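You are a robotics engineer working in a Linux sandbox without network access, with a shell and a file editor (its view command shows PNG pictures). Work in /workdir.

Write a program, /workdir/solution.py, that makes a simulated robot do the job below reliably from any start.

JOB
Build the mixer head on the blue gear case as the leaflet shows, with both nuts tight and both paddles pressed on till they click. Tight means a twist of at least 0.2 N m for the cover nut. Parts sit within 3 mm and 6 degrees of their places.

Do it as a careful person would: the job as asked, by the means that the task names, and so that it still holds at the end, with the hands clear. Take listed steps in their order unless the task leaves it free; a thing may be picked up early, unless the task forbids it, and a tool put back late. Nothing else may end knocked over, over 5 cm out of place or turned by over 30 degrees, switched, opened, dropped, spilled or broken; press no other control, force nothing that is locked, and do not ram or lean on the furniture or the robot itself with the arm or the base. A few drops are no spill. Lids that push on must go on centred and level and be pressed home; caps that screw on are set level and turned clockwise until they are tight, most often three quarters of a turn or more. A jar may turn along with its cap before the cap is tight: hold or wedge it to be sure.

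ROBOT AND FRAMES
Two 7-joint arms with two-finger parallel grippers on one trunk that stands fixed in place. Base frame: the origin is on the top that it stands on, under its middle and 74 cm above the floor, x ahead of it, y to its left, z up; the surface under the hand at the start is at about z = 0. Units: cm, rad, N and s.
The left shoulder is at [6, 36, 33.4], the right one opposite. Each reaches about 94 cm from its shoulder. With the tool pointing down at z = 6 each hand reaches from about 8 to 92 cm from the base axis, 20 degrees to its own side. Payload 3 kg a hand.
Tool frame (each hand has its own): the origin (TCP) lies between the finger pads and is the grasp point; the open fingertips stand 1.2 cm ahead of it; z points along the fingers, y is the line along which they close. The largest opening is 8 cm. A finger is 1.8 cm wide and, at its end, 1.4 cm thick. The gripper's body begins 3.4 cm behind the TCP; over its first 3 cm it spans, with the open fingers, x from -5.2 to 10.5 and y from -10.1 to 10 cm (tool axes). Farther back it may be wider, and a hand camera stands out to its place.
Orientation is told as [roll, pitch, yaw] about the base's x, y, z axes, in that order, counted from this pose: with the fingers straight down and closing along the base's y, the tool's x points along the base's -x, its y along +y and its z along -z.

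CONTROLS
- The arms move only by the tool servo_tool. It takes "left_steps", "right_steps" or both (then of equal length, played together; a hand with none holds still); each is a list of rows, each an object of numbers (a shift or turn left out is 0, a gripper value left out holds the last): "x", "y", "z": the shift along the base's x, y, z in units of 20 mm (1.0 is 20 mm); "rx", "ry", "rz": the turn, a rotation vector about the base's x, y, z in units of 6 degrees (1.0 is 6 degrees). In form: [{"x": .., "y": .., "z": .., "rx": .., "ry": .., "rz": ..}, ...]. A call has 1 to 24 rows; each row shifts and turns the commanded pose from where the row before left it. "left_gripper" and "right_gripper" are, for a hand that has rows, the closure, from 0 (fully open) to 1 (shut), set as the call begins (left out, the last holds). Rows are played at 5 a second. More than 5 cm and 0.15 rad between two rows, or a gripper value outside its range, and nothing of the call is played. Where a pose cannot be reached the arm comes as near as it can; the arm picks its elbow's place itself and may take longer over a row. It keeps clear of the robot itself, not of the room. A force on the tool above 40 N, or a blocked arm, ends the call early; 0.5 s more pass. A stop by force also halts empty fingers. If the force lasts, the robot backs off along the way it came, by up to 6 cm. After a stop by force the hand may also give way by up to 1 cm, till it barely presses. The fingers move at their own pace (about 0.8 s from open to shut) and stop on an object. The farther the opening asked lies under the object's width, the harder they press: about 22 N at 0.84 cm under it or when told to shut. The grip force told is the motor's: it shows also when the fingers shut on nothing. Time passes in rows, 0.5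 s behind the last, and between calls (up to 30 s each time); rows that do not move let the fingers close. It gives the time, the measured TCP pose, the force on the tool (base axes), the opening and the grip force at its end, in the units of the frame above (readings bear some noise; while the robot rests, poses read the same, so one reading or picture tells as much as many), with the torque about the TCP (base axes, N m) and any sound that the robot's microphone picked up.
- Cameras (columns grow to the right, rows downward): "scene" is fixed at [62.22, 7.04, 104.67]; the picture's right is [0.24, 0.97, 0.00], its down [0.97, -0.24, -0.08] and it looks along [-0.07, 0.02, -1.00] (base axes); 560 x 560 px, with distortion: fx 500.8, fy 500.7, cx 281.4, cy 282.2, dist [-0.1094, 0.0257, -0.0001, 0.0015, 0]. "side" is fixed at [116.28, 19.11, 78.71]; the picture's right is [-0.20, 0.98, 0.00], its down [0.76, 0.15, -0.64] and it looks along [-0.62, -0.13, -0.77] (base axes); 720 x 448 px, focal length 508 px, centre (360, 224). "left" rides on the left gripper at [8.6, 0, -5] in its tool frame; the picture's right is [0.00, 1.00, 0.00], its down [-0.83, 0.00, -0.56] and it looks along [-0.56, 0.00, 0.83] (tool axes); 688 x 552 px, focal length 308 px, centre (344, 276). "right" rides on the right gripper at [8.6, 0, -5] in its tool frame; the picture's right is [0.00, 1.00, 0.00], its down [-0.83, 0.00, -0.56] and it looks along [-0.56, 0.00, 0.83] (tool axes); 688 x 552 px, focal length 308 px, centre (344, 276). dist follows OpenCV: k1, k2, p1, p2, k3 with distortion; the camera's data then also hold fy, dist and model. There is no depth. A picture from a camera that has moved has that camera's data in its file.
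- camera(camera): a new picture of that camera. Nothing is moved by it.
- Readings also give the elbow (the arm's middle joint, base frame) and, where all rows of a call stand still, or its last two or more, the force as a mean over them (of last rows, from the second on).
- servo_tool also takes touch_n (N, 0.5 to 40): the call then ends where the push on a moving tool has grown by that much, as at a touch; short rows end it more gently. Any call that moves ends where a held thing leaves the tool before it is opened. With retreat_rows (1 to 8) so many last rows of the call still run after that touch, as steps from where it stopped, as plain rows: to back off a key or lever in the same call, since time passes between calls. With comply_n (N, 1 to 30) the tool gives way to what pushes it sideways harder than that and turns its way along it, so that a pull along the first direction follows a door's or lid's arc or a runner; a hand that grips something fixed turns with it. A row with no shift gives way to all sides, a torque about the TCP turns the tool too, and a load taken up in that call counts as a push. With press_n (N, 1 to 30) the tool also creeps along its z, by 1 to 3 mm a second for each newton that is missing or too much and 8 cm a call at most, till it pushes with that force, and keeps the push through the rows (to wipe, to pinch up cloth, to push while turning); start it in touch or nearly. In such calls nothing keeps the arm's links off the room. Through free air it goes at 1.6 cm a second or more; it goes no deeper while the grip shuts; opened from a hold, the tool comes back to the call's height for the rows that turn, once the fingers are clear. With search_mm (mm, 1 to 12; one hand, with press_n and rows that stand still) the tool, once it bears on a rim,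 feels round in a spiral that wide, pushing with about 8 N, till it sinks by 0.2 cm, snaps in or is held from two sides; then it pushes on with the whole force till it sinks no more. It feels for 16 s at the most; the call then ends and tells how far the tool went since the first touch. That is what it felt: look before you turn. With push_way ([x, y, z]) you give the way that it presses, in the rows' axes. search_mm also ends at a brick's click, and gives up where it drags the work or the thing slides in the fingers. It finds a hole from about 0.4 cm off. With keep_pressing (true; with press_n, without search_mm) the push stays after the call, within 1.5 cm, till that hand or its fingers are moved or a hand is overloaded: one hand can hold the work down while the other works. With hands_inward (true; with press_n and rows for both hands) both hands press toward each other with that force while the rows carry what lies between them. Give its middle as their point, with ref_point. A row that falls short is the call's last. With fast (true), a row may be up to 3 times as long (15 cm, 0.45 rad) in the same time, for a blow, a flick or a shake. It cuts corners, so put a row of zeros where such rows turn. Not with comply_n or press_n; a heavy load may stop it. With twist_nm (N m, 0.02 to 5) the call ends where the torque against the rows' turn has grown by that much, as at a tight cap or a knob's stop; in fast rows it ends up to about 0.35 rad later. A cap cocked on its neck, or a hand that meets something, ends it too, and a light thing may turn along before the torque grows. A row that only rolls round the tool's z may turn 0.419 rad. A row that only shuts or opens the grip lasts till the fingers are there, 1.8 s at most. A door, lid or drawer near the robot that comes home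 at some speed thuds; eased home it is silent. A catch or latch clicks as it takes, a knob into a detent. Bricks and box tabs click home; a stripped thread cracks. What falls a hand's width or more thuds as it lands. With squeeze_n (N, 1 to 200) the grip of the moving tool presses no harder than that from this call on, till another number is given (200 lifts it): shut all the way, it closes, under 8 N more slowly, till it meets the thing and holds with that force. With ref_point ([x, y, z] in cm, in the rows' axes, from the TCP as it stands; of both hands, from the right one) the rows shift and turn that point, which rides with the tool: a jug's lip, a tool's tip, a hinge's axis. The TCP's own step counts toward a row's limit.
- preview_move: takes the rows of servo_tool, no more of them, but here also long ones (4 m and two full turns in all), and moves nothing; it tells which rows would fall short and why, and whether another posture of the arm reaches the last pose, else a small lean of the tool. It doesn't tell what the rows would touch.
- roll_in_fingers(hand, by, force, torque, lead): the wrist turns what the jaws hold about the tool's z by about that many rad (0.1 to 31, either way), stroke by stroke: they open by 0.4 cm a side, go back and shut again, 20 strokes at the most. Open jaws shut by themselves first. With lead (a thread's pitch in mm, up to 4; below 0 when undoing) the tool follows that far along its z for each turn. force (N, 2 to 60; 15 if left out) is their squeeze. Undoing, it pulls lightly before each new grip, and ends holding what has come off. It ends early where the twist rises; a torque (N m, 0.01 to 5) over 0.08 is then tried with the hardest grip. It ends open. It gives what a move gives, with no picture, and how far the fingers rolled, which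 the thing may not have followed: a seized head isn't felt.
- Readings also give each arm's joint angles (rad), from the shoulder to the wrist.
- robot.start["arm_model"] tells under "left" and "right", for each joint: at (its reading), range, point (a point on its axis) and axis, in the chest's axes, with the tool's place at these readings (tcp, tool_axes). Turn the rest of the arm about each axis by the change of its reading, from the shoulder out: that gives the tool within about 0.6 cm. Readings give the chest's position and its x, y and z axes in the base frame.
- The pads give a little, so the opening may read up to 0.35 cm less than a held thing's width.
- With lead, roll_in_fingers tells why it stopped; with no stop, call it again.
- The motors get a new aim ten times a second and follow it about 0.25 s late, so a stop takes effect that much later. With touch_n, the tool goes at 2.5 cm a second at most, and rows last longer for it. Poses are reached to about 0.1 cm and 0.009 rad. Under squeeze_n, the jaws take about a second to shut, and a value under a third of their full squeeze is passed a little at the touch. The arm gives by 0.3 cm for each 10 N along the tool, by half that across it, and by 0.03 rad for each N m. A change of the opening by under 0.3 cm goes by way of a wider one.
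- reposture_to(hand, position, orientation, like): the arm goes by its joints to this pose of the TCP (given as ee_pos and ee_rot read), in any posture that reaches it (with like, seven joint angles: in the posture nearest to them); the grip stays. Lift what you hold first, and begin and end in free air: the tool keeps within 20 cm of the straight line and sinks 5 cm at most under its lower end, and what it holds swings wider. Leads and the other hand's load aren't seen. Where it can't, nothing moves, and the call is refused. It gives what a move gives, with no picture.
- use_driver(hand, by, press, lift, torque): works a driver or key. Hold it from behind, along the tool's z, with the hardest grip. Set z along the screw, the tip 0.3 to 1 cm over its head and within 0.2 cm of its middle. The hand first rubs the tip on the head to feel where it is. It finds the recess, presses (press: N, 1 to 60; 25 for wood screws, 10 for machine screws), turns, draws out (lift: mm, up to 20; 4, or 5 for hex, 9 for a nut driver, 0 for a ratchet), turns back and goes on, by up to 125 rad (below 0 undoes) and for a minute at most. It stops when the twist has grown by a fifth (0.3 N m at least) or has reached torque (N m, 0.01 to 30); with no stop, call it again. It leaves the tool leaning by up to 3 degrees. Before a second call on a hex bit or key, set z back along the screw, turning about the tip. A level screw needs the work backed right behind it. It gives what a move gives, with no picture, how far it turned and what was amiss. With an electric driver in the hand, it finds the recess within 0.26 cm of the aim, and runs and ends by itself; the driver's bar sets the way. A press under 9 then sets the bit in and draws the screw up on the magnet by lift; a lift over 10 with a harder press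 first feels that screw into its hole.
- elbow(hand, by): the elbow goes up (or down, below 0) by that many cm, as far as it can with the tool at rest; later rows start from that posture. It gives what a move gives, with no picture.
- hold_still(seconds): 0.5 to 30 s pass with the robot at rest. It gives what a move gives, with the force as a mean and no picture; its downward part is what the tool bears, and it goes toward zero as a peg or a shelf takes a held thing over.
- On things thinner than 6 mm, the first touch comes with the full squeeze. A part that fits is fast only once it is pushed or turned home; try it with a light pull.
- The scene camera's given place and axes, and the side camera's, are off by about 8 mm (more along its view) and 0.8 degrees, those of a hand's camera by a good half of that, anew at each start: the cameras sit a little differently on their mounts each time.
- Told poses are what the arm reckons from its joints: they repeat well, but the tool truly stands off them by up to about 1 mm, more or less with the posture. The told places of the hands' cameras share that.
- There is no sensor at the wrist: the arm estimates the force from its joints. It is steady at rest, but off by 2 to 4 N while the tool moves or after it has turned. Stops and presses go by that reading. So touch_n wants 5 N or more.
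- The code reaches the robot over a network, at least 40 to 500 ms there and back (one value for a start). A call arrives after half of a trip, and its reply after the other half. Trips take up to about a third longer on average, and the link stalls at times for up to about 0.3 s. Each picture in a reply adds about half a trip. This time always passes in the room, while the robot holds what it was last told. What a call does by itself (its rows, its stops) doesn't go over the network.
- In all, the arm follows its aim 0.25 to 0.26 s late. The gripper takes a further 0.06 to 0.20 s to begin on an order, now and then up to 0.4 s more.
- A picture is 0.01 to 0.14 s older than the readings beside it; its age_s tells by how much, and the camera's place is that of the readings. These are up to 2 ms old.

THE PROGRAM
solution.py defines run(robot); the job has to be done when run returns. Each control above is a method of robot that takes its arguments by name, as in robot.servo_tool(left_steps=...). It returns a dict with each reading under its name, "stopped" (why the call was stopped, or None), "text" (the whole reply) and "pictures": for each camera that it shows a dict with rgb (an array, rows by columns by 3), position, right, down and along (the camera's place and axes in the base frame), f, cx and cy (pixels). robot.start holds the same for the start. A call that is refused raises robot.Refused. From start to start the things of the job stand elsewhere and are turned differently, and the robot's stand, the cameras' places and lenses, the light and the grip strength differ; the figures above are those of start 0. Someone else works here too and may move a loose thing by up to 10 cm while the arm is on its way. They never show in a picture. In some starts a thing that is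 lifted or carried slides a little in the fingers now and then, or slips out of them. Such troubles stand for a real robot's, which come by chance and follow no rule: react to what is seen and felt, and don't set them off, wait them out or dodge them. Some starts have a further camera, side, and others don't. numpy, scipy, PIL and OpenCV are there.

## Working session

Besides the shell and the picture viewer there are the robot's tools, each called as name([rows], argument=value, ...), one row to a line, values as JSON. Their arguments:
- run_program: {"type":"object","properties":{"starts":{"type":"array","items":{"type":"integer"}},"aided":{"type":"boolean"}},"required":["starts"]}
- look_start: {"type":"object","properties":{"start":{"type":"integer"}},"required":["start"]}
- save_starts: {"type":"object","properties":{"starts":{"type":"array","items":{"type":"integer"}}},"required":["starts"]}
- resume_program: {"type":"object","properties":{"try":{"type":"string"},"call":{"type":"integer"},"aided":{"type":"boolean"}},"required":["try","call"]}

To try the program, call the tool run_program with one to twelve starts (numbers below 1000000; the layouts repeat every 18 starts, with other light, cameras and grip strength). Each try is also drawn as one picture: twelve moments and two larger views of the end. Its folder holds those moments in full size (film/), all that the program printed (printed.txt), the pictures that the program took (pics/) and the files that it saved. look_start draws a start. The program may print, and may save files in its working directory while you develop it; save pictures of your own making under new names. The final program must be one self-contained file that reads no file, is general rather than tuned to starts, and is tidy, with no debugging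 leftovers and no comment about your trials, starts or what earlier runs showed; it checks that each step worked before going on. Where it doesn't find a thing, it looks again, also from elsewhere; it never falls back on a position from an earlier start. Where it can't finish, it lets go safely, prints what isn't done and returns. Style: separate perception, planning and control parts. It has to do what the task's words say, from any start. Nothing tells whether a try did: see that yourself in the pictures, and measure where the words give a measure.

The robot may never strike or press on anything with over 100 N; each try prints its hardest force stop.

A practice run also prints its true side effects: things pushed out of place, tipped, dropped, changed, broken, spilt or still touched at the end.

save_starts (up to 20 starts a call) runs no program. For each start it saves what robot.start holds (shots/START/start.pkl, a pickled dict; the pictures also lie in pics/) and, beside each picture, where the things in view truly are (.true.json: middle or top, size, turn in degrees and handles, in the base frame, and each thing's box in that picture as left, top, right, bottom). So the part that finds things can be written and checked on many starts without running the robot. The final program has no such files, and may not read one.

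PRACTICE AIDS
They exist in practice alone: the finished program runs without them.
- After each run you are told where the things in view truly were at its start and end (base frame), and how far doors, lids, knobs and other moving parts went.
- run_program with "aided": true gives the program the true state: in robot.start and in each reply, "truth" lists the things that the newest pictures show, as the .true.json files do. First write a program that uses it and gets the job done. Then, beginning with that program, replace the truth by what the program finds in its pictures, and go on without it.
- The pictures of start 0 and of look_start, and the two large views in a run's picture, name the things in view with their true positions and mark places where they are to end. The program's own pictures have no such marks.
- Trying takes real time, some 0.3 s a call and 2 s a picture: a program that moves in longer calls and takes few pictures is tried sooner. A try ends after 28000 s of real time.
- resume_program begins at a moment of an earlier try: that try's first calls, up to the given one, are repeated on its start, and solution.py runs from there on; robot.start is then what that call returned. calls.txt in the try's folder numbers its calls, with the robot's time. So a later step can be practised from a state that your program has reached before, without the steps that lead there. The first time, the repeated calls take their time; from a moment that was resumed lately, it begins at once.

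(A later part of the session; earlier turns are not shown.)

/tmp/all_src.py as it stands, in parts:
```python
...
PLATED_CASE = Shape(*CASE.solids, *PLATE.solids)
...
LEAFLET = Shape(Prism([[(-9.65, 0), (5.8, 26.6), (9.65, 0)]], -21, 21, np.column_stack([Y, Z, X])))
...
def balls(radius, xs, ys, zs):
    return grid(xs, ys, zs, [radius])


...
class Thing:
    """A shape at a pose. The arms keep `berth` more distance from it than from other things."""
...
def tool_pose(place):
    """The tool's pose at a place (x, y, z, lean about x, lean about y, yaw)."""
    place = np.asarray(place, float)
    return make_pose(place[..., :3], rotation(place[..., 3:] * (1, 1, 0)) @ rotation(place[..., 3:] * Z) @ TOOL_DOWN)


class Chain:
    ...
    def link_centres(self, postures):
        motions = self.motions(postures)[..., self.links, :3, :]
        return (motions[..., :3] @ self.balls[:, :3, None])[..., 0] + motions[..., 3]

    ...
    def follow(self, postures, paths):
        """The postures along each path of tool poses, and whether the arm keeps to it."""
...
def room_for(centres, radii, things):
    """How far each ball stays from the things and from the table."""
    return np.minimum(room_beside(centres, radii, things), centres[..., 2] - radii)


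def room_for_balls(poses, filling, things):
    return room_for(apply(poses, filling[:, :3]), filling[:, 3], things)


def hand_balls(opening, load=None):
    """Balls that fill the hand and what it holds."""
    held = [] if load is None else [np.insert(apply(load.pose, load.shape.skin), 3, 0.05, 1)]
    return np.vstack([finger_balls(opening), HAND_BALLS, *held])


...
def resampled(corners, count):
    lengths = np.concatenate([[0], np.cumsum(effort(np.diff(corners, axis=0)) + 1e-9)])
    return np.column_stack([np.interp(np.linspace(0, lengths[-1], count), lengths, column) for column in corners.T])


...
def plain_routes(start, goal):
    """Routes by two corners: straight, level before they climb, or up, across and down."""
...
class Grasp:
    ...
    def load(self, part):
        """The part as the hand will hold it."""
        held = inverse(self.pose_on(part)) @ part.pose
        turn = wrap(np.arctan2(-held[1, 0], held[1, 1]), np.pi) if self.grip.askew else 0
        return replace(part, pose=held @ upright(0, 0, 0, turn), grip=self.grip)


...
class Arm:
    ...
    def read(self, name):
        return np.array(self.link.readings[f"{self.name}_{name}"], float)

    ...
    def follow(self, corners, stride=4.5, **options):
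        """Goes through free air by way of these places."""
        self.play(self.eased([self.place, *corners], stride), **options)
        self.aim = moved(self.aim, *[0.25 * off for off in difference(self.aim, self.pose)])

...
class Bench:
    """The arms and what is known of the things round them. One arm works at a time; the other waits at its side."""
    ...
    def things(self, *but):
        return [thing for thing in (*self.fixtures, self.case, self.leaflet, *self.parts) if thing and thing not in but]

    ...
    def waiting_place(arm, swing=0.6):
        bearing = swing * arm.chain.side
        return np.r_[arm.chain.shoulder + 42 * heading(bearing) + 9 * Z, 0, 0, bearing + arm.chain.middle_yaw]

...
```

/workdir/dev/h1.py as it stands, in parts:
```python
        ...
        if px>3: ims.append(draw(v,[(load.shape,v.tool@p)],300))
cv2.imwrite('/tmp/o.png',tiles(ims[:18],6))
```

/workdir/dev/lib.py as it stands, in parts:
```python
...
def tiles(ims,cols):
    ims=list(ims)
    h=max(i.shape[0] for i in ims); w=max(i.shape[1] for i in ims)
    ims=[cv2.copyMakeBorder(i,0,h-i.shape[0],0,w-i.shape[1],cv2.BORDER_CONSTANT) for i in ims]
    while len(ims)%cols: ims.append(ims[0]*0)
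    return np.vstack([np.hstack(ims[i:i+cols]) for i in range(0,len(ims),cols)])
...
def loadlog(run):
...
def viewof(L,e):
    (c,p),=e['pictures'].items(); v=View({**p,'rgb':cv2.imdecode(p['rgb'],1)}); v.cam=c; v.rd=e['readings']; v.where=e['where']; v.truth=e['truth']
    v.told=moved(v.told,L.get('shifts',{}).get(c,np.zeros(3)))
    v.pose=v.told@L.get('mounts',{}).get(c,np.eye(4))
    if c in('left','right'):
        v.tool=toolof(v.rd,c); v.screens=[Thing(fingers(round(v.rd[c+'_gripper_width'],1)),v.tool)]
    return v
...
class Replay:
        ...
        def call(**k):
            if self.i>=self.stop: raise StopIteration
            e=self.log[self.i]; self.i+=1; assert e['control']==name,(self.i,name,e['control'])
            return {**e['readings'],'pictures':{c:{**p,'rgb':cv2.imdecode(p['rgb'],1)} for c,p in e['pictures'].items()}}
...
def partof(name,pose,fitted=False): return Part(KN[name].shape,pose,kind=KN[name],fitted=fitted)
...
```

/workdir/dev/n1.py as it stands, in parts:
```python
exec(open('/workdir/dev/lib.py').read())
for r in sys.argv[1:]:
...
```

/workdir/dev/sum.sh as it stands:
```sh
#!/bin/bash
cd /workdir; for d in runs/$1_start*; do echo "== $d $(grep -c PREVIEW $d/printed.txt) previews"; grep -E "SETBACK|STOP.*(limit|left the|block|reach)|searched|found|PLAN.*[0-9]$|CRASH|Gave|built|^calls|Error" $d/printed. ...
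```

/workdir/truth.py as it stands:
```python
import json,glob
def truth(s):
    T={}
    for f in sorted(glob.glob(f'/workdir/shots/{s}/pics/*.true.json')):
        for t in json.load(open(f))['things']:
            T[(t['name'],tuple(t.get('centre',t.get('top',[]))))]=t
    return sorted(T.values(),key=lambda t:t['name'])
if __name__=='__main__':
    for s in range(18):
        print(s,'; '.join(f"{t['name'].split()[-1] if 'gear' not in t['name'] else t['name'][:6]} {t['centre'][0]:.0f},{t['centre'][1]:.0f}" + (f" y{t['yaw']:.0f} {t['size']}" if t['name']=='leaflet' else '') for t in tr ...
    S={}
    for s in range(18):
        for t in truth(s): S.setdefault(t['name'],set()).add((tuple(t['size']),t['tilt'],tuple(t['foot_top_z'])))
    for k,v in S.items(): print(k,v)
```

```bash
cd /workdir && dev/sum.sh 022
```

```text
== runs/022_start1 0 previews
#88 141s found 14 missing []
#128 215s PLAN sun gear [85.03 10.12  1.85] left yaw 0.00 lean -0.35 cost 2.9 0
   #247 STOP stopped in row 9 (right hand): the held thing left the tool
#247 435s SETBACK the right arm didn't get through (stopped in row 9 (right hand): the held thing left the tool
#259 454s searched [33.61 -6.44  3.85] missing [] [29.54 -7.53  1.12] 0.0
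#370 673s SETBACK the cover nut doesn't go on
#453 839s PLAN shaft seal [11.28 12.34  0.45] right yaw 0.39 lean 0.35 cost 2.6 0
#489 904s PLAN shaft seal [ 1.74 -8.36  0.45] right yaw 2.16 lean -0.52 cost 10.1 0
The mixer head is built.
calls 565 clock 1040.6 real 1513 in calls 1412 cpu 80 MB 524
== runs/022_start12 0 previews
#87 122s found 14 missing []
#105 173s PLAN bronze bush [14.02 -0.28  0.76] left yaw 2.95 lean -0.35 cost 2.0 0
#415 709s PLAN shaft seal [ 89.72 -11.44   0.45] right yaw 3.53 lean 0.61 cost 7.3 0
   #464 STOP stopped in row 9 (right hand): the held thing left the tool
#464 784s SETBACK the right arm didn't get through (stopped in row 9 (right hand): the held thing left the tool
#476 799s searched [62.38 -1.63  1.89] missing [] [66.69 -1.21  0.85] 1.73
#476 799s PLAN mixing paddle [66.69 -1.21  0.85] right yaw -3.78 lean 0.00 cost 2.9 1.73
   #487 STOP stopped in row 1 (right hand): the held thing left the tool
#487 826s SETBACK the right arm didn't get through (stopped in row 1 (right hand): the held thing left the tool
#498 837s searched [69.36 -3.21  4.06] missing [] [66.17 -0.33  0.88] 1.73
#498 837s PLAN mixing paddle [66.17 -0.33  0.88] right yaw -3.65 lean -0.17 cost 3.0 1.73
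#517 875s PLAN mixing paddle [31.01  1.99  0.86] right yaw -3.67 lean 0.87 cost 10.9 0
#553 931s PLAN mixing paddle [90.19  9.79  3.61] left yaw 0.14 lean -0.61 cost 11.1 0
The mixer head is built.
calls 597 clock 1012.1 real 1472 in calls 1318 cpu 122 MB 543
== runs/022_start15 0 previews
#84 112s found 14 missing []
#96 153s searched [ 31.35 -15.03   0.76] missing [] [35.72 -8.85  0.76] 0.0
#96 153s SETBACK the bronze bush isn't where it was
#117 187s PLAN bronze bush [  9.89 -12.29   0.76] right yaw 2.36 lean -0.26 cost 3.0 0
#159 250s PLAN sun gear [ 11.11 -20.69   1.85] right yaw 1.18 lean 0.79 cost 4.8 0
#221 348s PLAN planet gear [ 8.15 -4.54  2.75] left yaw 5.89 lean 0.70 cost 4.9 0
   #251 STOP stopped in row 9 (left hand): the held thing left the tool
#251 399s SETBACK the left arm didn't get through (stopped in row 9 (left hand): the held thing left the tool
#265 412s searched [37.79  2.    7.94] missing [] [29.59  1.09  2.75] 0.0
#286 446s PLAN sealing ring [ 6.54 21.27  0.4 ] left yaw 4.52 lean 0.70 cost 5.0 0
#441 721s PLAN cover nut [82.16 -6.42  0.9 ] right yaw 3.14 lean 0.26 cost 1.3 0
   #452 STOP stopped in row 18 (right hand): the held thing left the tool
#452 739s SETBACK the right arm didn't get through (stopped in row 18 (right hand): the held thing left the tool
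#461 750s searched [56.98  2.01  3.97] missing [] [61.   -0.74  1.17] 1.57
#461 750s PLAN cover nut [61.   -0.74  1.17] left yaw 0.50 lean 0.87 cost 13.0 1.5707963267948966
#482 784s PLAN cover nut [60.98  6.04  1.17] left yaw -1.57 lean 0.00 cost 0.7 1.5707963267948966
#500 815s PLAN cover nut [56.98  6.04  1.17] left yaw -3.67 lean -0.52 cost 11.9 0
#510 833s SETBACK there is no room to put the cover nut down
#517 847s PLAN cover nut [56.62  5.55  1.17] left yaw -3.67 lean 0.00 cost 0.7 1.5707963267948966
#534 873s PLAN cover nut [56.98  6.04  1.17] left yaw -3.67 lean -0.52 cost 11.9 0
#543 886s SETBACK there is no room to put the cover nut down
#550 900s PLAN cover nut [57.18  5.97  1.12] left yaw -3.66 lean 0.00 cost 0.7 1.5707963267948966
#567 926s PLAN cover nut [56.98  6.04  1.17] left yaw -3.67 lean -0.52 cost 11.9 0
#576 939s SETBACK there is no room to put the cover nut down
#583 953s PLAN cover nut [57.2   5.8   1.12] left yaw -3.66 lean 0.00 cost 0.7 1.5707963267948966
#600 978s PLAN cover nut [56.98  6.04  1.17] left yaw -3.67 lean -0.52 cost 11.9 0
#609 991s SETBACK there is no room to put the cover nut down
#616 1005s PLAN cover nut [57.14  5.89  1.11] left yaw -3.70 lean -0.52 cost 11.8 0
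#625 1016s SETBACK there is no room to put the cover nut down
#632 1030s PLAN cover nut [57.21  5.91  1.19] left yaw -3.70 lean 0.00 cost 0.7 1.5707963267948966
#649 1055s PLAN cover nut [56.98  6.04  1.17] left yaw -3.67 lean -0.52 cost 11.9 0
#658 1068s SETBACK there is no room to put the cover nut down
#665 1081s PLAN cover nut [57.15  5.89  1.15] left yaw -3.67 lean 0.00 cost 0.7 1.5707963267948966
Gave up: there is no room to put the cover nut down. Not fitted: cover nut, shaft seal, shaft seal, mixing paddle, mixing paddle.
calls 686 clock 1117.0 real 1637 in calls 1450 cpu 164 MB 539
== runs/022_start16 0 previews
#87 126s found 14 missing []
#184 299s SETBACK the planet gear has slid in the fingers
   #204 STOP stopped in row 9 (left hand): the held thing left the tool
#204 329s SETBACK the left arm didn't get through (stopped in row 9 (left hand): the held thing left the tool
#215 341s searched [47.94  2.14  6.16] missing [] [40.12  2.49  2.75] 0.0
#347 579s PLAN cover nut [63.47 15.04  0.9 ] left yaw 4.12 lean 0.17 cost 2.6 0
#461 791s PLAN shaft seal [ 85.   -22.69   0.45] right yaw 0.20 lean -0.17 cost 0.8 0
   #472 STOP stopped in row 12 (right hand): the held thing left the tool
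#472 809s SETBACK the right arm didn't get through (stopped in row 12 (right hand): the held thing left the tool
#483 825s searched [ 77.98 -18.57  10.59] missing [] [ 83.98 -23.48   0.45] 0.0
#522 893s PLAN mixing paddle [84.94  8.51  3.61] left yaw 0.43 lean -0.35 cost 2.8 0
The mixer head is built.
calls 561 clock 954.7 real 1313 in calls 1215 cpu 74 MB 426
== runs/022_start3 0 previews
#88 128s found 14 missing []
#126 203s PLAN sun gear [10.49  9.43  1.85] left yaw 4.32 lean -0.35 cost 2.3 0
   #139 STOP stopped in row 2 (left hand): the held thing left the tool
#139 228s SETBACK the left arm didn't get through (stopped in row 2 (left hand): the held thing left the tool
#151 248s searched [20.48 -6.19 10.15] missing [] [19.74  0.85  1.41] 1.93
#151 248s PLAN sun gear [19.74  0.85  1.41] right yaw -4.69 lean 0.09 cost 4.1 1.93
#177 315s PLAN sun gear [ 29.49 -29.43   1.44] right yaw -1.05 lean 0.61 cost 3.7 1.93
#177 315s SETBACK the right arm finds no way to [ 30. -30.  10.]
#177 315s PLAN sun gear [ 29.49 -29.43   1.44] left yaw -4.19 lean 0.09 cost 4.0 1.93
#177 315s SETBACK the right arm finds no way to [ 41. -60.  42.]
#177 315s PLAN sun gear [ 29.49 -29.43   1.44] left yaw -4.19 lean 0.09 cost 4.0 1.93
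#177 315s SETBACK the right arm finds no way to [ 41. -60.  42.]
#177 315s PLAN sun gear [ 29.49 -29.43   1.44] left yaw -4.19 lean 0.09 cost 4.0 1.93
#177 315s SETBACK the right arm finds no way to [ 41. -60.  42.]
#177 315s PLAN sun gear [ 29.49 -29.43   1.44] left yaw -4.19 lean 0.09 cost 4.0 1.93
#177 315s SETBACK the right arm finds no way to [ 41. -60.  42.]
#177 315s PLAN sun gear [ 29.49 -29.43   1.44] left yaw -4.19 lean 0.09 cost 4.0 1.93
#177 315s SETBACK the right arm finds no way to [ 41. -60.  42.]
#177 315s PLAN sun gear [ 29.49 -29.43   1.44] left yaw -4.19 lean 0.09 cost 4.0 1.93
#177 315s SETBACK the right arm finds no way to [ 41. -60.  42.]
#177 315s PLAN sun gear [ 29.49 -29.43   1.44] left yaw -4.19 lean 0.09 cost 4.0 1.93
#177 315s SETBACK the right arm finds no way to [ 41. -60.  42.]
#177 315s PLAN sun gear [ 29.49 -29.43   1.44] left yaw -4.19 lean 0.09 cost 4.0 1.93
#177 315s SETBACK the right arm finds no way to [ 41. -60.  42.]
#177 315s PLAN sun gear [ 29.49 -29.43   1.44] left yaw -4.19 lean 0.09 cost 4.0 1.93
#177 315s SETBACK the right arm finds no way to [ 41. -60.  42.]
#177 315s PLAN sun gear [ 29.49 -29.43   1.44] left yaw -4.19 lean 0.09 cost 4.0 1.93
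#177 315s SETBACK the right arm finds no way to [ 41. -60.  42.]
#177 315s PLAN sun gear [ 29.49 -29.43   1.44] left yaw -4.19 lean 0.09 cost 4.0 1.93
#177 315s SETBACK the right arm finds no way to [ 41. -60.  42.]
Gave up: the right arm finds no way to [ 41. -60.  42.]. Not fitted: sun gear, planet gear, planet gear, sealing ring, gear cover, cover nut, cover nut, shaft seal, shaft
calls 177 clock 314.8 real 510 in calls 388 cpu 92 MB 579
== runs/022_start4 0 previews
#85 120s found 14 missing []
#125 212s PLAN sun gear [81.37  2.66  1.85] left yaw 0.00 lean -0.35 cost 2.4 0
#197 338s PLAN planet gear [93.37 18.33  2.75] left yaw 2.95 lean 0.79 cost 7.6 0
#234 404s PLAN sealing ring [ 84.39 -26.53   0.4 ] right yaw 0.79 lean 0.17 cost 8.5 0
#240 420s SETBACK the right arm finds no way to [ 80. -22.  10.]
#240 420s PLAN sealing ring [ 84.39 -26.53   0.4 ] right yaw 0.98 lean 0.26 cost 14.6 0
#260 454s PLAN sealing ring [83.07 -2.02  0.4 ] right yaw 0.98 lean -0.26 cost 3.0 0
#277 481s PLAN sealing ring [83.07 -2.02  0.4 ] right yaw 0.98 lean -0.26 cost 3.0 0
#294 506s PLAN sealing ring [83.07 -2.02  0.4 ] right yaw 0.98 lean -0.26 cost 3.0 0
#311 531s PLAN sealing ring [83.07 -2.02  0.4 ] right yaw 0.98 lean -0.26 cost 3.0 0
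#328 553s PLAN sealing ring [83.07 -2.02  0.4 ] right yaw 0.98 lean -0.26 cost 3.0 0
#345 576s PLAN sealing ring [83.07 -2.02  0.4 ] right yaw 0.98 lean -0.26 cost 3.0 0
#362 599s PLAN sealing ring [83.07 -2.02  0.4 ] right yaw 0.98 lean -0.26 cost 3.0 0
#379 622s PLAN sealing ring [83.07 -2.02  0.4 ] right yaw 0.98 lean -0.26 cost 3.0 0
#396 645s PLAN sealing ring [83.07 -2.02  0.4 ] right yaw 0.98 lean -0.26 cost 3.0 0
#413 670s PLAN sealing ring [83.07 -2.02  0.4 ] right yaw 0.98 lean -0.26 cost 3.0 0
#430 693s PLAN sealing ring [83.07 -2.02  0.4 ] right yaw 0.98 lean -0.26 cost 3.0 0
#447 717s PLAN sealing ring [83.07 -2.02  0.4 ] right yaw 0.98 lean -0.26 cost 3.0 0
Gave up: the right arm finds no way to [ 80. -22.  10.]. Not fitted: sealing ring, gear cover, cover nut, cover nut, shaft seal, shaft seal, mixing paddle, mixing paddle.
calls 468 clock 746.3 real 1094 in calls 901 cpu 144 MB 426
== runs/022_start5 0 previews
#86 131s found 14 missing []
#136 213s searched [ 31.98 -11.2    1.85] missing [] [ 40.35 -10.01   1.85] 0.0
#136 213s SETBACK the sun gear isn't where it was
   #167 STOP stopped in row 8 (left hand): the held thing left the tool
#167 268s SETBACK the left arm didn't get through (stopped in row 8 (left hand): the held thing left the tool
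#179 284s searched [34.96 -5.11  1.6 ] missing [] [28.45 -8.17  2.75] 0.0
#198 322s PLAN planet gear [ 7.54 -5.    2.75] left yaw 5.50 lean 0.70 cost 4.8 0
#249 408s SETBACK the sealing ring has slid in the fingers
#549 993s PLAN mixing paddle [86.1   5.1   3.61] left yaw 0.11 lean -0.52 cost 5.0 0
The mixer head is built.
calls 591 clock 1074.2 real 1532 in calls 1416 cpu 84 MB 387
== runs/022_start8 0 previews
#84 122s found 14 missing []
#124 220s PLAN sun gear [  7.17 -11.35   1.85] left yaw 5.89 lean 0.61 cost 3.2 0
#206 369s searched [44.24  1.98  6.39] missing ['planet gear'] [41.04  2.01  5.15] 0.0
#206 369s SETBACK the planet gear isn't on its seat
#226 421s SETBACK the planet gear doesn't go on
   #246 STOP stopped in row 11 (right hand): the held thing left the tool
#246 452s SETBACK the right arm didn't get through (stopped in row 11 (right hand): the held thing left the tool
#263 470s searched [44.22 -0.65  7.29] missing [] [43.82 -0.45  4.38] 1.8
#272 486s searched [ 44.82 -12.63   2.75] missing [] [ 48.34 -17.09   2.75] 0.0
#272 486s SETBACK the planet gear isn't where it was
#292 530s SETBACK the planet gear doesn't go on
#321 585s SETBACK the planet gear doesn't go on
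#350 640s SETBACK the planet gear doesn't go on
#379 696s SETBACK the planet gear doesn't go on
#408 751s SETBACK the planet gear doesn't go on
#437 805s SETBACK the planet gear doesn't go on
#466 860s SETBACK the planet gear doesn't go on
#495 916s SETBACK the planet gear doesn't go on
#524 971s SETBACK the planet gear doesn't go on
#553 1025s SETBACK the planet gear doesn't go on
Gave up: the planet gear doesn't go on. Not fitted: planet gear, planet gear, sealing ring, gear cover, cover nut, cover nut, shaft seal, shaft seal, mixing paddle, mixin
calls 565 clock 1045.2 real 1510 in calls 1331 cpu 130 MB 320
```

```bash
cd /workdir && cat > dev/show.sh <<'E'
#!/bin/bash
awk -v a=$2 -v b=$3 '{n=$1; sub(/#/,"",n); if(n+0>=a && n+0<=b) print}' /workdir/runs/$1/printed.txt | sed 's/; the commanded.*//; s/array//g' | cut -c1-170; echo
E
chmod +x dev/show.sh; dev/show.sh 022_start8 170 226
cat > dev/pic.py <<'E'
exec(open('/workdir/dev/lib.py').read())
# pic.py RUN call... : the pictures of these calls
L=loadlog(sys.argv[1]); ims=[]
for a in sys.argv[2:]:
    if '_' in a: L=loadlog(a); continue
    i=int(a)-1
    while not L['log'][i]['pictures']: i+=1
    v=viewof(L,L['log'][i]); im=v.rgb[::-1,::-1,::-1].copy(); cv2.putText(im,str(i+1),(5,20),0,.7,(0,0,255),2); ims.append(im)
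n=len(ims); o=tiles(ims,1 if n==1 else 2 if n<5 else 3)
cv2.imwrite('/tmp/o.png',cv2.resize(o,None,fx=.7,fy=.7,interpolation=cv2.INTER_AREA) if n>2 else o)
E
python3 dev/n1.py 022_start1 022_start12 022_start16 022_start5 022_start15
```

```text
#170 302s seen planet gear [20.29 -5.5   0.  ] moved [ 0.03 -0.02  0.  ] score 0.63
#172 307s grip 1.56 39.9 off (([-0.02,  0.02, -0.04]), ([0., 0., 0.]))
#173 307s held [0.03 0.   3.36] [-0.01 -0.02 -0.  ] 0.56
#177 315s hold [-0.03  0.1  -0.  ] 0.22 [-0.26 -0.18  1.04] [ 0.01 -0.32 -0.1 ] 0.21 px 32.7
#177 315s case [ 0.   -0.03  0.  ] lag [0.03 0.07 0.05]
#179 321s lower 0.09 [0.17 0.06] [ 1.  -0.7  4.5]
#183 326s inspect planet gear [-0.   -0.01  0.44] [ 0.   -0.   -0.06] proud 0.44 0.21
#186 328s inspect planet gear [-0.   -0.01  0.47] [ 0.   -0.   -0.06] proud 0.47 0.21
#190 336s inspect planet gear [-0.   -0.01  0.34] [ 0.   -0.    0.12] proud 0.34 0.21
#206 369s searched [44.24  1.98  6.39] missing ['planet gear'] [41.04  2.01  5.15] 0.0
#206 369s SETBACK the planet gear isn't on its seat
#206 369s PLAN planet gear [29.07 14.35  2.75] right yaw 1.57 lean 0.00 cost 0.3 None
#209 384s seen planet gear [29.13 14.31  0.  ] moved [ 0.06 -0.04  0.  ] score 0.62
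#211 386s seen planet gear [29.12 14.34  0.  ] moved [-0.01  0.02  0.  ] score 0.67
#213 391s grip 1.56 40.2 off (([-0.04, -0.06, -0.06]), ([ 0., -0., -0.]))
#214 391s held [-0.04  0.    3.34] [-0.03 -0.02  0.  ] 0.62
#218 398s hold [-0.02 -0.   -0.  ] 0.62 [ 0.05  0.01 -0.03] [-0.    0.01 -0.  ] 0.7 px 0.5
#218 398s case [ 0.05 -0.09  0.  ] lag [-0.04 -0.04 -0.02]
#220 403s lower 1.63 [ 0.01 -0.02] [0.3 0.  0.6]
#222 409s lower 1.59 [0.01 0.01] [1.4 0.6 1.5]
#224 415s lower 1.58 [ 0.05 -0.02] [0.2 3.1 2.6]
#226 421s lower 1.58 [ 0.14 -0.03] [0.4 0.3 2.2]
#226 421s SETBACK the planet gear doesn't go on

== 022_start1
#349 g44 275>276 281>281 281>281 281>280 281>281 281>281 281>281 135>225 135>1 T135(-0.28)>2 T57(-0.30*)>-1 total 2188.0
#373 g44 T57(-0.30*)>49 total 49.0
#452 g44 273>272 281>281 281>280 281>282 281>280 281>282 135>281 135>226 135>2 T135(0.00)>1 T57(-0.15*)>0 total 2187.0
== 022_start12
#321 g38 277>278 281>281 281>280 281>281 281>281 281>281 281>280 135>219 135>1 T135(-0.25)>2 T135(0.01)>1 T57(-0.02*)>-1 total 2184.0
#395 g38 273>271 281>281 281>281 281>281 281>281 281>281 281>281 135>220 T135(-0.21)>2 T135(-0.18)>1 T57(-0.06*)>0 total 2180.0
== 022_start16
#346 g40 280>280 281>281 281>281 281>282 281>281 281>280 281>283 135>214 135>1 T135(-0.30)>1 T57(-0.08*)>0 total 2184.0
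#439 g40 275>275 281>281 281>281 281>281 281>281 281>281 281>281 135>219 135>2 T135(0.20)>1 T57(-0.07*)>0 total 2183.0
== 022_start5
#397 g24 218>209 232>232 232>229 223>223 232>232 232>233 223>223 232>233 232>232 223>126 223>1 223>1 T223(-0.41)>0 T223(-0.26)>1 T232(-0.25)>1 T223(-0.31)>0 T57(0.01*)>0 total 2176.0
#489 g24 262>263 261>261 271>267 261>261 271>271 271>273 261>262 261>261 271>55 T261(-0.42)>0 T271(-0.30)>1 T261(-0.36)>1 T261(-0.60)>1 T65(-0.10)>1 T65(0.22*)>0 total 2178.0
== 022_start15
#440 g21 274>273 281>280 281>280 281>282 281>280 281>281 135>281 135>215 135>2 T135(0.08)>2 T135(0.01)>1 T135(0.12)>1 T135(0.18)>0 T135(0.11)>1 T57(-0.05*)>0 total 2179.0
```

```bash
cd /workdir && python3 dev/pic.py 022_start8 173 177 183 186 190 263
```

```text
(no output)
```

View /tmp/o.png

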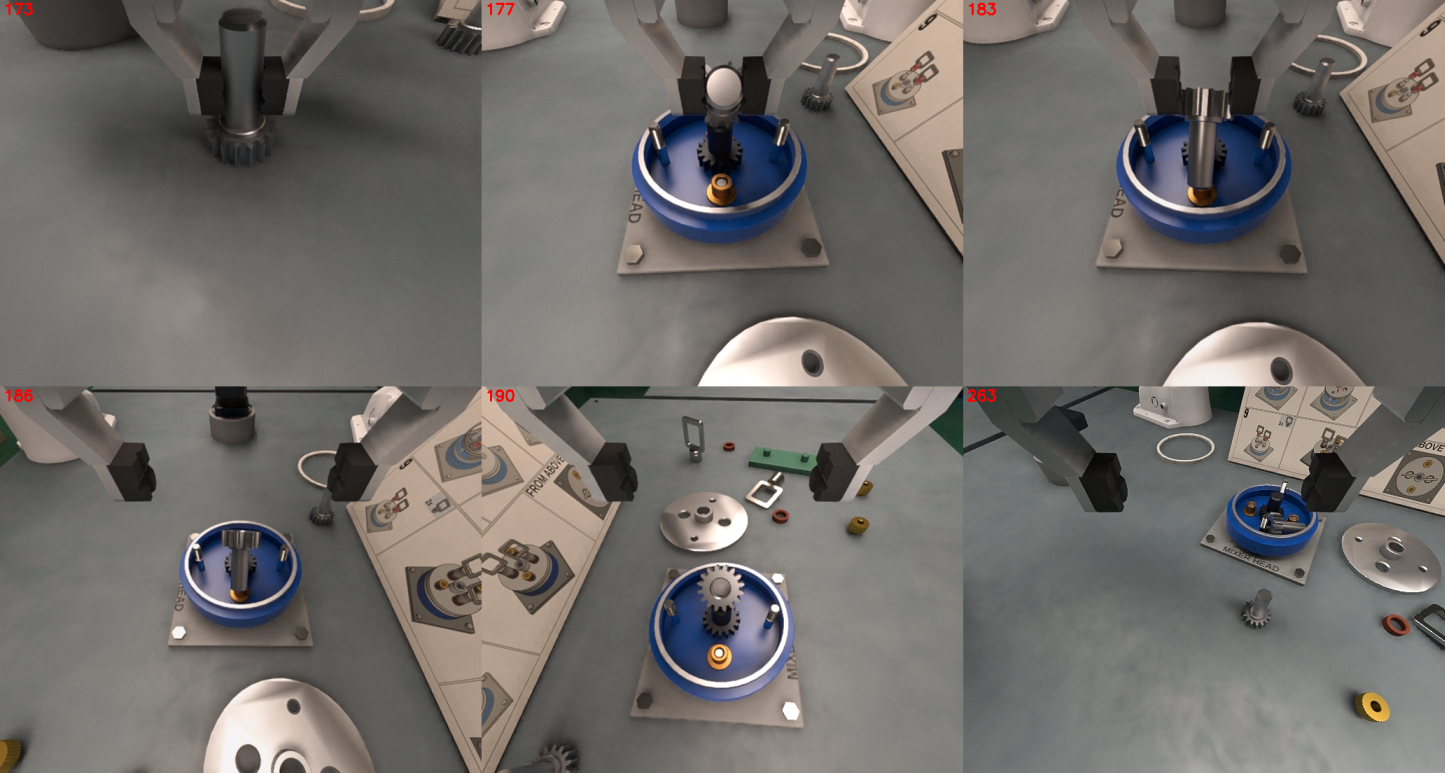

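```bash
cd /workdir && cat > dev/path.py <<'E'
exec(open('/workdir/dev/lib.py').read())
for a in sys.argv[1:]:
    if '_' in a: L=loadlog(a); print('==',a); continue
    i=int(a)-1; e=L['log'][i]; h='left' if 'left_steps' in e['args'] else 'right'
    p=np.array(L['log'][i-1]['readings'][h+'_ee_pos']); st=np.array([[s[k] for k in ('x','y','z','rx','ry','rz')] for s in e['args'][h+'_steps']])
    ld=e['state']['loads'][h]
    print('#'+a,e['where'][-5:],'load',ld and (ld[0],ld[1][:3,3]),'from',p); print(' '.join('(%.1f %.1f %.1f|%.0f)'%(*q,r) for q,r in zip(p+2*np.cumsum(st[:,:3],0),6*np.cumsum(st[:,5]))))
    r=e['readings']; print('  end',r[h+'_ee_pos'],r[h+'_contact_force'],r[h+'_gripper_width'],(r['stopped'] or '')[:60])
E
python3 dev/path.py 022_start8 176 022_start1 247 022_start12 464 487 022_start15 251 452 022_start16 204 472 022_start3 139 022_start5 167
```

```text
== 022_start8
#176 ['fit', 'bring', 'travel', 'follow', 'play'] load ('planet gear', array([ 0.03, -0.02,  3.36])) from [20.24 -5.49  4.8 ]
(20.6 -5.4 4.8|2) (21.5 -5.1 4.8|8) (22.7 -4.7 4.8|15) (24.0 -4.3 4.8|23) (25.2 -3.9 4.8|31) (26.4 -3.6 4.8|39) (27.7 -3.2 4.8|46) (28.5 -2.9 4.8|52) (28.9 -2.8 4.8|54) (28.9 -2.8 5.5|54) (28.9 -2.8 7.0|54) (28.9 -2.8 9.1|54) (28.9 -2.8 10.7|54) (28.9 -2.8 11.3|54) (29.7 -2.5 11.3|54) (31.5 -2.0 11.3|54) (34.0 -1.2 11.3|54) (36.5 -0.4 11.3|54) (39.1 0.4 11.3|54) (41.6 1.2 11.3|54) (43.4 1.8 11.3|54) (44.2 2.0 11.3|54)
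  end [44.26, 2.08, 11.38] [-1.1, 2.3, 1.7] 1.54 
== 022_start1
#247 ['fit', 'bring', 'travel', 'follow', 'play'] load ('gear cover', array([ 0.06, -0.05,  2.19])) from [26.28 -8.45  3.59]
(27.0 -8.2 3.6|0) (28.8 -7.8 3.6|0) (31.2 -7.1 3.6|1) (33.0 -6.6 3.6|1) (33.7 -6.4 3.6|1) (33.7 -6.4 4.4|1) (33.7 -6.4 6.4|1) (33.7 -6.4 9.2|1) (33.7 -6.4 11.1|1) (33.7 -6.4 12.0|1) (34.5 -6.1 12.0|1) (36.3 -5.6 12.0|1) (38.8 -4.9 12.0|1) (41.4 -4.2 12.0|1) (44.0 -3.4 12.0|1) (46.5 -2.7 12.0|1) (48.3 -2.2 12.0|1) (49.1 -2.0 12.0|1)
  end [33.65, -6.39, 6.04] [-0.5, 0.2, -1.3] 0.0 stopped in row 9 (right hand): the held thing left the tool;
== 022_start12
#464 ['fit', 'bring', 'travel', 'follow', 'play'] load ('mixing paddle', array([-0.08, -0.06,  6.95])) from [75.12 -7.79  8.27]
(74.3 -7.4 8.3|-1) (72.5 -6.6 8.3|-3) (70.0 -5.4 8.3|-5) (67.4 -4.2 8.3|-8) (64.8 -3.0 8.3|-10) (63.0 -2.2 8.3|-12) (62.3 -1.8 8.3|-13) (62.3 -1.8 9.1|-13) (62.3 -1.8 11.1|-13) (62.3 -1.8 13.9|-13) (62.3 -1.8 15.9|-13) (62.3 -1.8 16.7|-13) (61.4 -1.4 16.7|-13) (59.5 -0.5 16.7|-13) (56.8 0.7 16.7|-13) (54.9 1.6 16.7|-13) (54.1 2.0 16.7|-13)
  end [62.27, -1.65, 8.84] [1.2, -0.2, 0.4] 0.0 stopped in row 9 (right hand): the held thing left the tool;
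#487 ['set_down', 'bring', 'travel', 'follow', 'play'] load ('mixing paddle', array([ 5.14, -0.03, -0.09])) from [65.21 -0.19  3.98]
(65.2 -0.2 4.8|-0) (65.2 -0.2 6.7|-0) (65.2 -0.2 9.3|-0) (65.2 -0.2 11.2|-0) (65.2 -0.2 12.0|-0) (64.3 -0.1 12.0|-1) (62.3 0.1 12.0|-2) (59.4 0.4 12.0|-4) (56.4 0.7 12.0|-6) (53.5 1.0 12.0|-8) (50.6 1.3 12.0|-10) (47.7 1.6 12.0|-12) (44.8 1.8 12.0|-14)
  end [65.21, -0.18, 3.97] [-0.1, -0.4, 0.3] 0.0 stopped in row 1 (right hand): the held thing left the tool;
== 022_start15
#251 ['fit', 'bring', 'travel', 'follow', 'play'] load ('planet gear', array([0.02, 0.05, 3.38])) from [19.87 -1.79  4.82]
(20.6 -1.6 5.1|2) (22.4 -1.2 5.8|6) (25.0 -0.7 6.7|13) (27.5 -0.1 7.6|19) (30.1 0.4 8.5|26) (32.6 1.0 9.5|32) (35.2 1.5 10.4|38) (37.0 1.9 11.1|43) (37.7 2.1 11.3|45)
  end [37.79, 2.05, 11.32] [-2.1, 0.7, -0.1] 0.0 stopped in row 9 (left hand): the held thing left the tool; 
#452 ['set_down', 'bring', 'travel', 'follow', 'play'] load ('cover nut', array([-0.43,  0.03,  2.1 ])) from [81.99 -6.45  3.51]
(82.0 -6.5 4.0|-0) (82.0 -6.5 5.3|-0) (82.0 -6.5 6.5|-0) (82.0 -6.5 7.0|-0) (81.2 -6.2 7.0|-1) (79.2 -5.5 7.0|-3) (76.4 -4.5 7.0|-7) (73.6 -3.6 7.0|-10) (70.8 -2.6 7.0|-13) (68.0 -1.7 7.0|-17) (65.3 -0.7 7.0|-20) (62.5 0.2 7.0|-23) (59.7 1.2 7.0|-27) (57.7 1.8 7.0|-29) (56.9 2.1 7.0|-30) (56.9 2.1 6.5|-30) (56.9 2.1 5.3|-30) (56.9 2.1 4.1|-30) (56.9 2.1 3.6|-30)
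  end [56.88, 2.09, 6.11] [2.6, -0.5, 0.2] 0.0 stopped in row 18 (right hand): the held thing left the tool
== 022_start16
#204 ['fit', 'bring', 'travel', 'follow', 'play'] load ('planet gear', array([0.03, 0.02, 3.37])) from [35.1   2.66  4.82]
(35.7 2.6 5.0|2) (37.1 2.6 5.5|7) (39.0 2.5 6.3|15) (41.0 2.4 7.0|22) (43.0 2.4 7.7|30) (45.0 2.3 8.4|37) (46.9 2.2 9.2|45) (48.9 2.1 9.9|52) (50.9 2.1 10.6|60) (52.3 2.0 11.1|65) (52.9 2.0 11.3|67)
  end [47.97, 2.1, 9.53] [-1.7, -0.4, -0.2] 0.0 stopped in row 9 (left hand): the held thing left the tool; 
#472 ['set_down', 'bring', 'travel', 'follow', 'play'] load ('shaft seal', array([ 0.13, -0.06,  1.56])) from [ 84.97 -22.65   2.99]
(85.0 -22.6 3.7|-0) (85.0 -22.6 5.3|-0) (85.0 -22.6 7.5|-0) (85.0 -22.6 9.8|-0) (85.0 -22.6 11.4|-0) (85.0 -22.6 12.1|-0) (84.2 -22.2 12.1|-0) (82.5 -21.3 12.1|-0) (80.0 -19.9 12.1|-0) (77.5 -18.5 12.1|-0) (74.9 -17.2 12.1|-0) (72.4 -15.8 12.1|-0) (69.9 -14.4 12.1|-0) (67.4 -13.1 12.1|-0) (64.9 -11.7 12.1|-0) (62.4 -10.3 12.1|-0)
  end [77.82, -18.55, 12.14] [0.4, 2.0, 0.6] 0.0 stopped in row 12 (right hand): the held thing left the tool
== 022_start3
#139 ['set_down', 'bring', 'travel', 'follow', 'play'] load ('sun gear', array([0.87, 0.  , 2.74])) from [20.18 -5.58 13.16]
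(21.6 -7.9 12.4|-2) (23.1 -10.2 11.7|-4) (24.5 -12.5 10.9|-6) (26.0 -14.8 10.2|-8) (27.4 -17.2 9.4|-10) (28.9 -19.5 8.7|-12) (30.3 -21.8 8.0|-14) (31.8 -24.1 7.2|-16) (33.3 -26.4 6.5|-18) (34.7 -28.7 5.7|-20) (36.2 -31.1 5.0|-22) (37.2 -32.7 4.5|-23) (37.6 -33.4 4.3|-24)
  end [20.52, -6.13, 13.03] [1.1, -2.2, 0.0] 0.0 stopped in row 2 (left hand): the held thing left the tool; 
== 022_start5
#167 ['fit', 'bring', 'travel', 'follow', 'play'] load ('planet gear', array([0.06, 0.02, 3.36])) from [25.37 -9.86  4.81]
(26.1 -9.5 4.8|-1) (27.8 -8.7 4.8|-4) (30.2 -7.5 4.8|-7) (32.6 -6.3 4.8|-11) (34.2 -5.5 4.8|-13) (35.0 -5.1 4.8|-14) (35.0 -5.1 5.5|-14) (35.0 -5.1 7.0|-14) (35.0 -5.1 9.1|-14) (35.0 -5.1 10.7|-14) (35.0 -5.1 11.3|-14) (35.7 -4.8 11.3|-14) (37.3 -3.9 11.3|-14) (39.7 -2.8 11.3|-14) (42.1 -1.6 11.3|-14) (44.5 -0.4 11.3|-14) (46.9 0.8 11.3|-14) (48.6 1.6 11.3|-14) (49.3 2.0 11.3|-14)
  end [35.02, -5.14, 4.96] [-0.7, -0.9, -1.1] 0.0 stopped in row 8 (left hand): the held thing left the tool; 
```

```bash
cd /workdir && export OMP_NUM_THREADS=1 && cat >> dev/lib.py <<'E'
def note(*a):
    if not isinstance(a[0],Bench): print(*a)
def bench_at(L,n):
    """the bench as it was after call n (state as logged with call n+1)"""
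    class R:
        class Refused(Exception): pass
        start=L['start']
        def camera(self,camera): return self.start
        def preview_move(self,**k): return {'text':''}
    b=Bench(R()); s=L['log'][min(n,len(L['log'])-1)]['state']; b.link.readings.update(L['log'][n-1]['readings'])
    b.case=Thing(PLATED_CASE,s['case']); b.leaflet=Thing(LEAFLET,s['leaflet'],1.5); b.parts=[partof(*p) for p in s['parts']]
    for a in b.arms:
        a.mount=s['mounts'].get(a.name); a.camera_shift=s['shifts'][a.name]; a.aim=a.pose
        if s['loads'][a.name]: a.load=partof(*s['loads'][a.name]); a.load.grip=min(a.load.kind.grips,key=lambda g:abs(g.width-a.opening))
    return b
E
cat > /tmp/a.py <<'E'
exec(open('/workdir/dev/lib.py').read())
L=loadlog('022_start3'); b=bench_at(L,177); a=b.arms[1]; ch=a.chain
print(a.place,a.read('joint angles'),ch.limits)
for i in range(160,177): print(i+1,L['log'][i]['where'][-3:],L['log'][i]['readings']['right_ee_pos'],L['log'][i]['readings']['right_joint angles'])
goal=b.waiting_place(a); fill=hand_balls(a.opening); th=b.things()
routes=plain_routes(a.place,goal); paths=np.array([resampled(r,60) for r in routes])
at=room_for_balls(tool_pose([a.place,goal]),fill,th).min(0)
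room=room_for_balls(tool_pose(paths),fill,th); print((room-np.minimum(at-.1,.9)).min((1,2)))
po,k=ch.follow(a.read('joint angles'),tool_pose(paths)); print(k)
fa=room_for(ch.link_centres(po),ch.balls[:,3]+1,th); print((fa-np.minimum(fa[:,:1]-.1,0)).min((1,2))); print(po[8,::5])
E
python3 /tmp/a.py; dev/show.sh 022_start1 355 385
```

```text
[ 29.71 -30.13   6.34   0.08   0.06  -1.06] [-0.73  0.43  1.11  2.72  2.27 -0.37 -0.9 ] [[-2.86 -1.73 -2.86  0.1  -2.86 -0.58 -3.65]
 [ 2.86  1.73  2.86  3.04  2.86  3.12  2.08]]
161 ['approach', 'look', 'view'] [19.74, 1.63, 5.88] [0.403, 0.328, 0.705, 2.618, -0.646, 0.426, 0.106]
162 ['fill', 'take', 'play'] [19.76, 1.67, 1.6] [0.545, 0.466, 0.524, 2.559, -0.848, 0.365, 0.26]
163 ['take', 'set_fingers', 'play'] [19.76, 1.67, 1.59] [0.546, 0.466, 0.522, 2.559, -0.846, 0.365, 0.265]
164 ['take', 'look', 'view'] [19.76, 1.67, 1.59] [0.546, 0.466, 0.522, 2.559, -0.846, 0.365, 0.265]
165 ['lift', 'follow', 'play'] [19.81, 1.71, 4.2] [0.464, 0.384, 0.625, 2.595, -0.728, 0.401, 0.175]
166 ['route_to', '<genexpr>', 'in_reach'] [19.81, 1.71, 4.2] [0.464, 0.384, 0.625, 2.595, -0.728, 0.401, 0.175]
167 ['travel', 'follow', 'play'] [43.22, -2.47, 39.47] [-0.002, -0.234, 0.679, 2.107, 0.154, 1.227, -0.902]
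168 ['bring', 'travel', 'reposture'] [43.23, -2.46, 39.44] [0.709, -0.178, 0.023, 2.108, 0.005, 1.215, -0.785]
169 ['route_to', '<genexpr>', 'in_reach'] [43.23, -2.46, 39.44] [0.709, -0.178, 0.023, 2.108, 0.005, 1.215, -0.785]
170 ['travel', 'follow', 'play'] [44.67, -28.05, 17.44] [0.325, -0.161, -0.136, 2.721, 0.031, 0.6, -0.187]
171 ['travel', 'follow', 'play'] [29.67, -30.11, 3.0] [0.201, 0.197, 0.297, 2.955, 1.377, 0.044, 0.178]
172 ['set_down', 'look', 'view'] [29.67, -30.11, 3.0] [0.201, 0.197, 0.297, 2.955, 1.377, 0.044, 0.178]
173 ['go', 'follow', 'play'] [29.74, -30.09, 2.43] [0.223, 0.236, 0.278, 2.92, 1.489, 0.037, 0.068]
174 ['set_down', 'feel', 'play'] [29.75, -30.12, 1.6] [0.213, 0.288, 0.283, 2.875, 1.623, 0.021, -0.075]
175 ['set_down', 'release', 'play'] [29.75, -30.13, 1.61] [0.213, 0.29, 0.283, 2.875, 1.623, 0.021, -0.077]
176 ['release', 'set_fingers', 'play'] [29.75, -30.13, 1.6] [0.213, 0.29, 0.283, 2.875, 1.623, 0.021, -0.075]
177 ['release', 'follow', 'play'] [29.71, -30.13, 6.34] [-0.735, 0.426, 1.107, 2.724, 2.265, -0.37, -0.895]
[0.67 0.67 0.67 0.67 0.67 0.67 0.67 0.67 0.67 0.67 0.67 0.67 0.67 0.67 0.67 0.13]
[False False False False False False False False False False False False False False False False]
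[3.   3.   3.   3.   3.   3.   3.   3.   3.   2.93 1.8  2.51 2.65 2.8  3.   2.4 ]
[[-0.73  0.43  1.1   2.73  2.26 -0.37 -0.89]
 [-1.1   0.41  1.46  2.71  2.46 -0.51 -1.11]
 [-1.43  0.4   1.78  2.67  2.64 -0.55 -1.29]
 [-1.78  0.38  2.11  2.62  2.82 -0.55 -1.47]
 [-1.97  0.45  2.33  2.54  2.83 -0.55 -1.51]
 [-2.11  0.47  2.36  2.47  2.83 -0.55 -1.81]
 [-2.24  0.45  2.37  2.38  2.83 -0.55 -2.11]
 [-2.34  0.43  2.35  2.27  2.83 -0.55 -2.41]
 [-2.4   0.39  2.31  2.15  2.83 -0.55 -2.7 ]
 [-2.41  0.34  2.24  2.01  2.83 -0.55 -2.97]
 [-2.37  0.28  2.13  1.85  2.83 -0.55 -3.24]
 [-2.23  0.24  1.91  1.67  2.83 -0.55 -3.5 ]]
#355 640s seen cover nut [31.12  6.25  0.  ] moved [ 0.   -0.03  0.  ] score 0.63
#357 644s grip 2.21 44.4 off (([-0.05, -0.01,  0.01]), ([-0.  , -0.  ,  0.01]))
#358 644s held [0.03 0.   1.91] [ 0.02  0.07 -0.  ] 0.52
#362 651s hold [ 0.14 -0.01  0.  ] 0.34 [-0.54 -0.    0.37] [-0.   -0.01 -0.  ] 0.52 px 1.4
#362 651s case [-0.03  0.05  0.01] lag [-0.05  0.01 -0.02]
#364 656s lower 0.34 [0.08 0.01] [ 0.4 -0.4 -1.5]
#366 662s lower 0.29 [0.13 0.03] [3.8 0.8 0.9]
#368 667s lower 0.29 [0.14 0.02] [2.  1.8 7.5]
#370 673s lower 0.28 [0.13 0.03] [1.4 0.7 7.6]
#370 673s SETBACK the cover nut doesn't go on
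#374 679s hold [0.18 0.01 0.  ] 0.24 [-0.24 -0.    0.37] [ 0.   -0.01 -0.  ] 0.54 px 5.1
#379 687s PLAN cover nut [ 33.02 -10.09   0.9 ] right yaw 0.98 lean 0.00 cost 1.5 None
#382 694s seen cover nut [ 32.98 -10.12   0.  ] moved [-0.04 -0.03  0.  ] score 0.76
#384 696s seen cover nut [ 32.99 -10.12   0.  ] moved [ 0.01 -0.    0.  ] score 0.63
```

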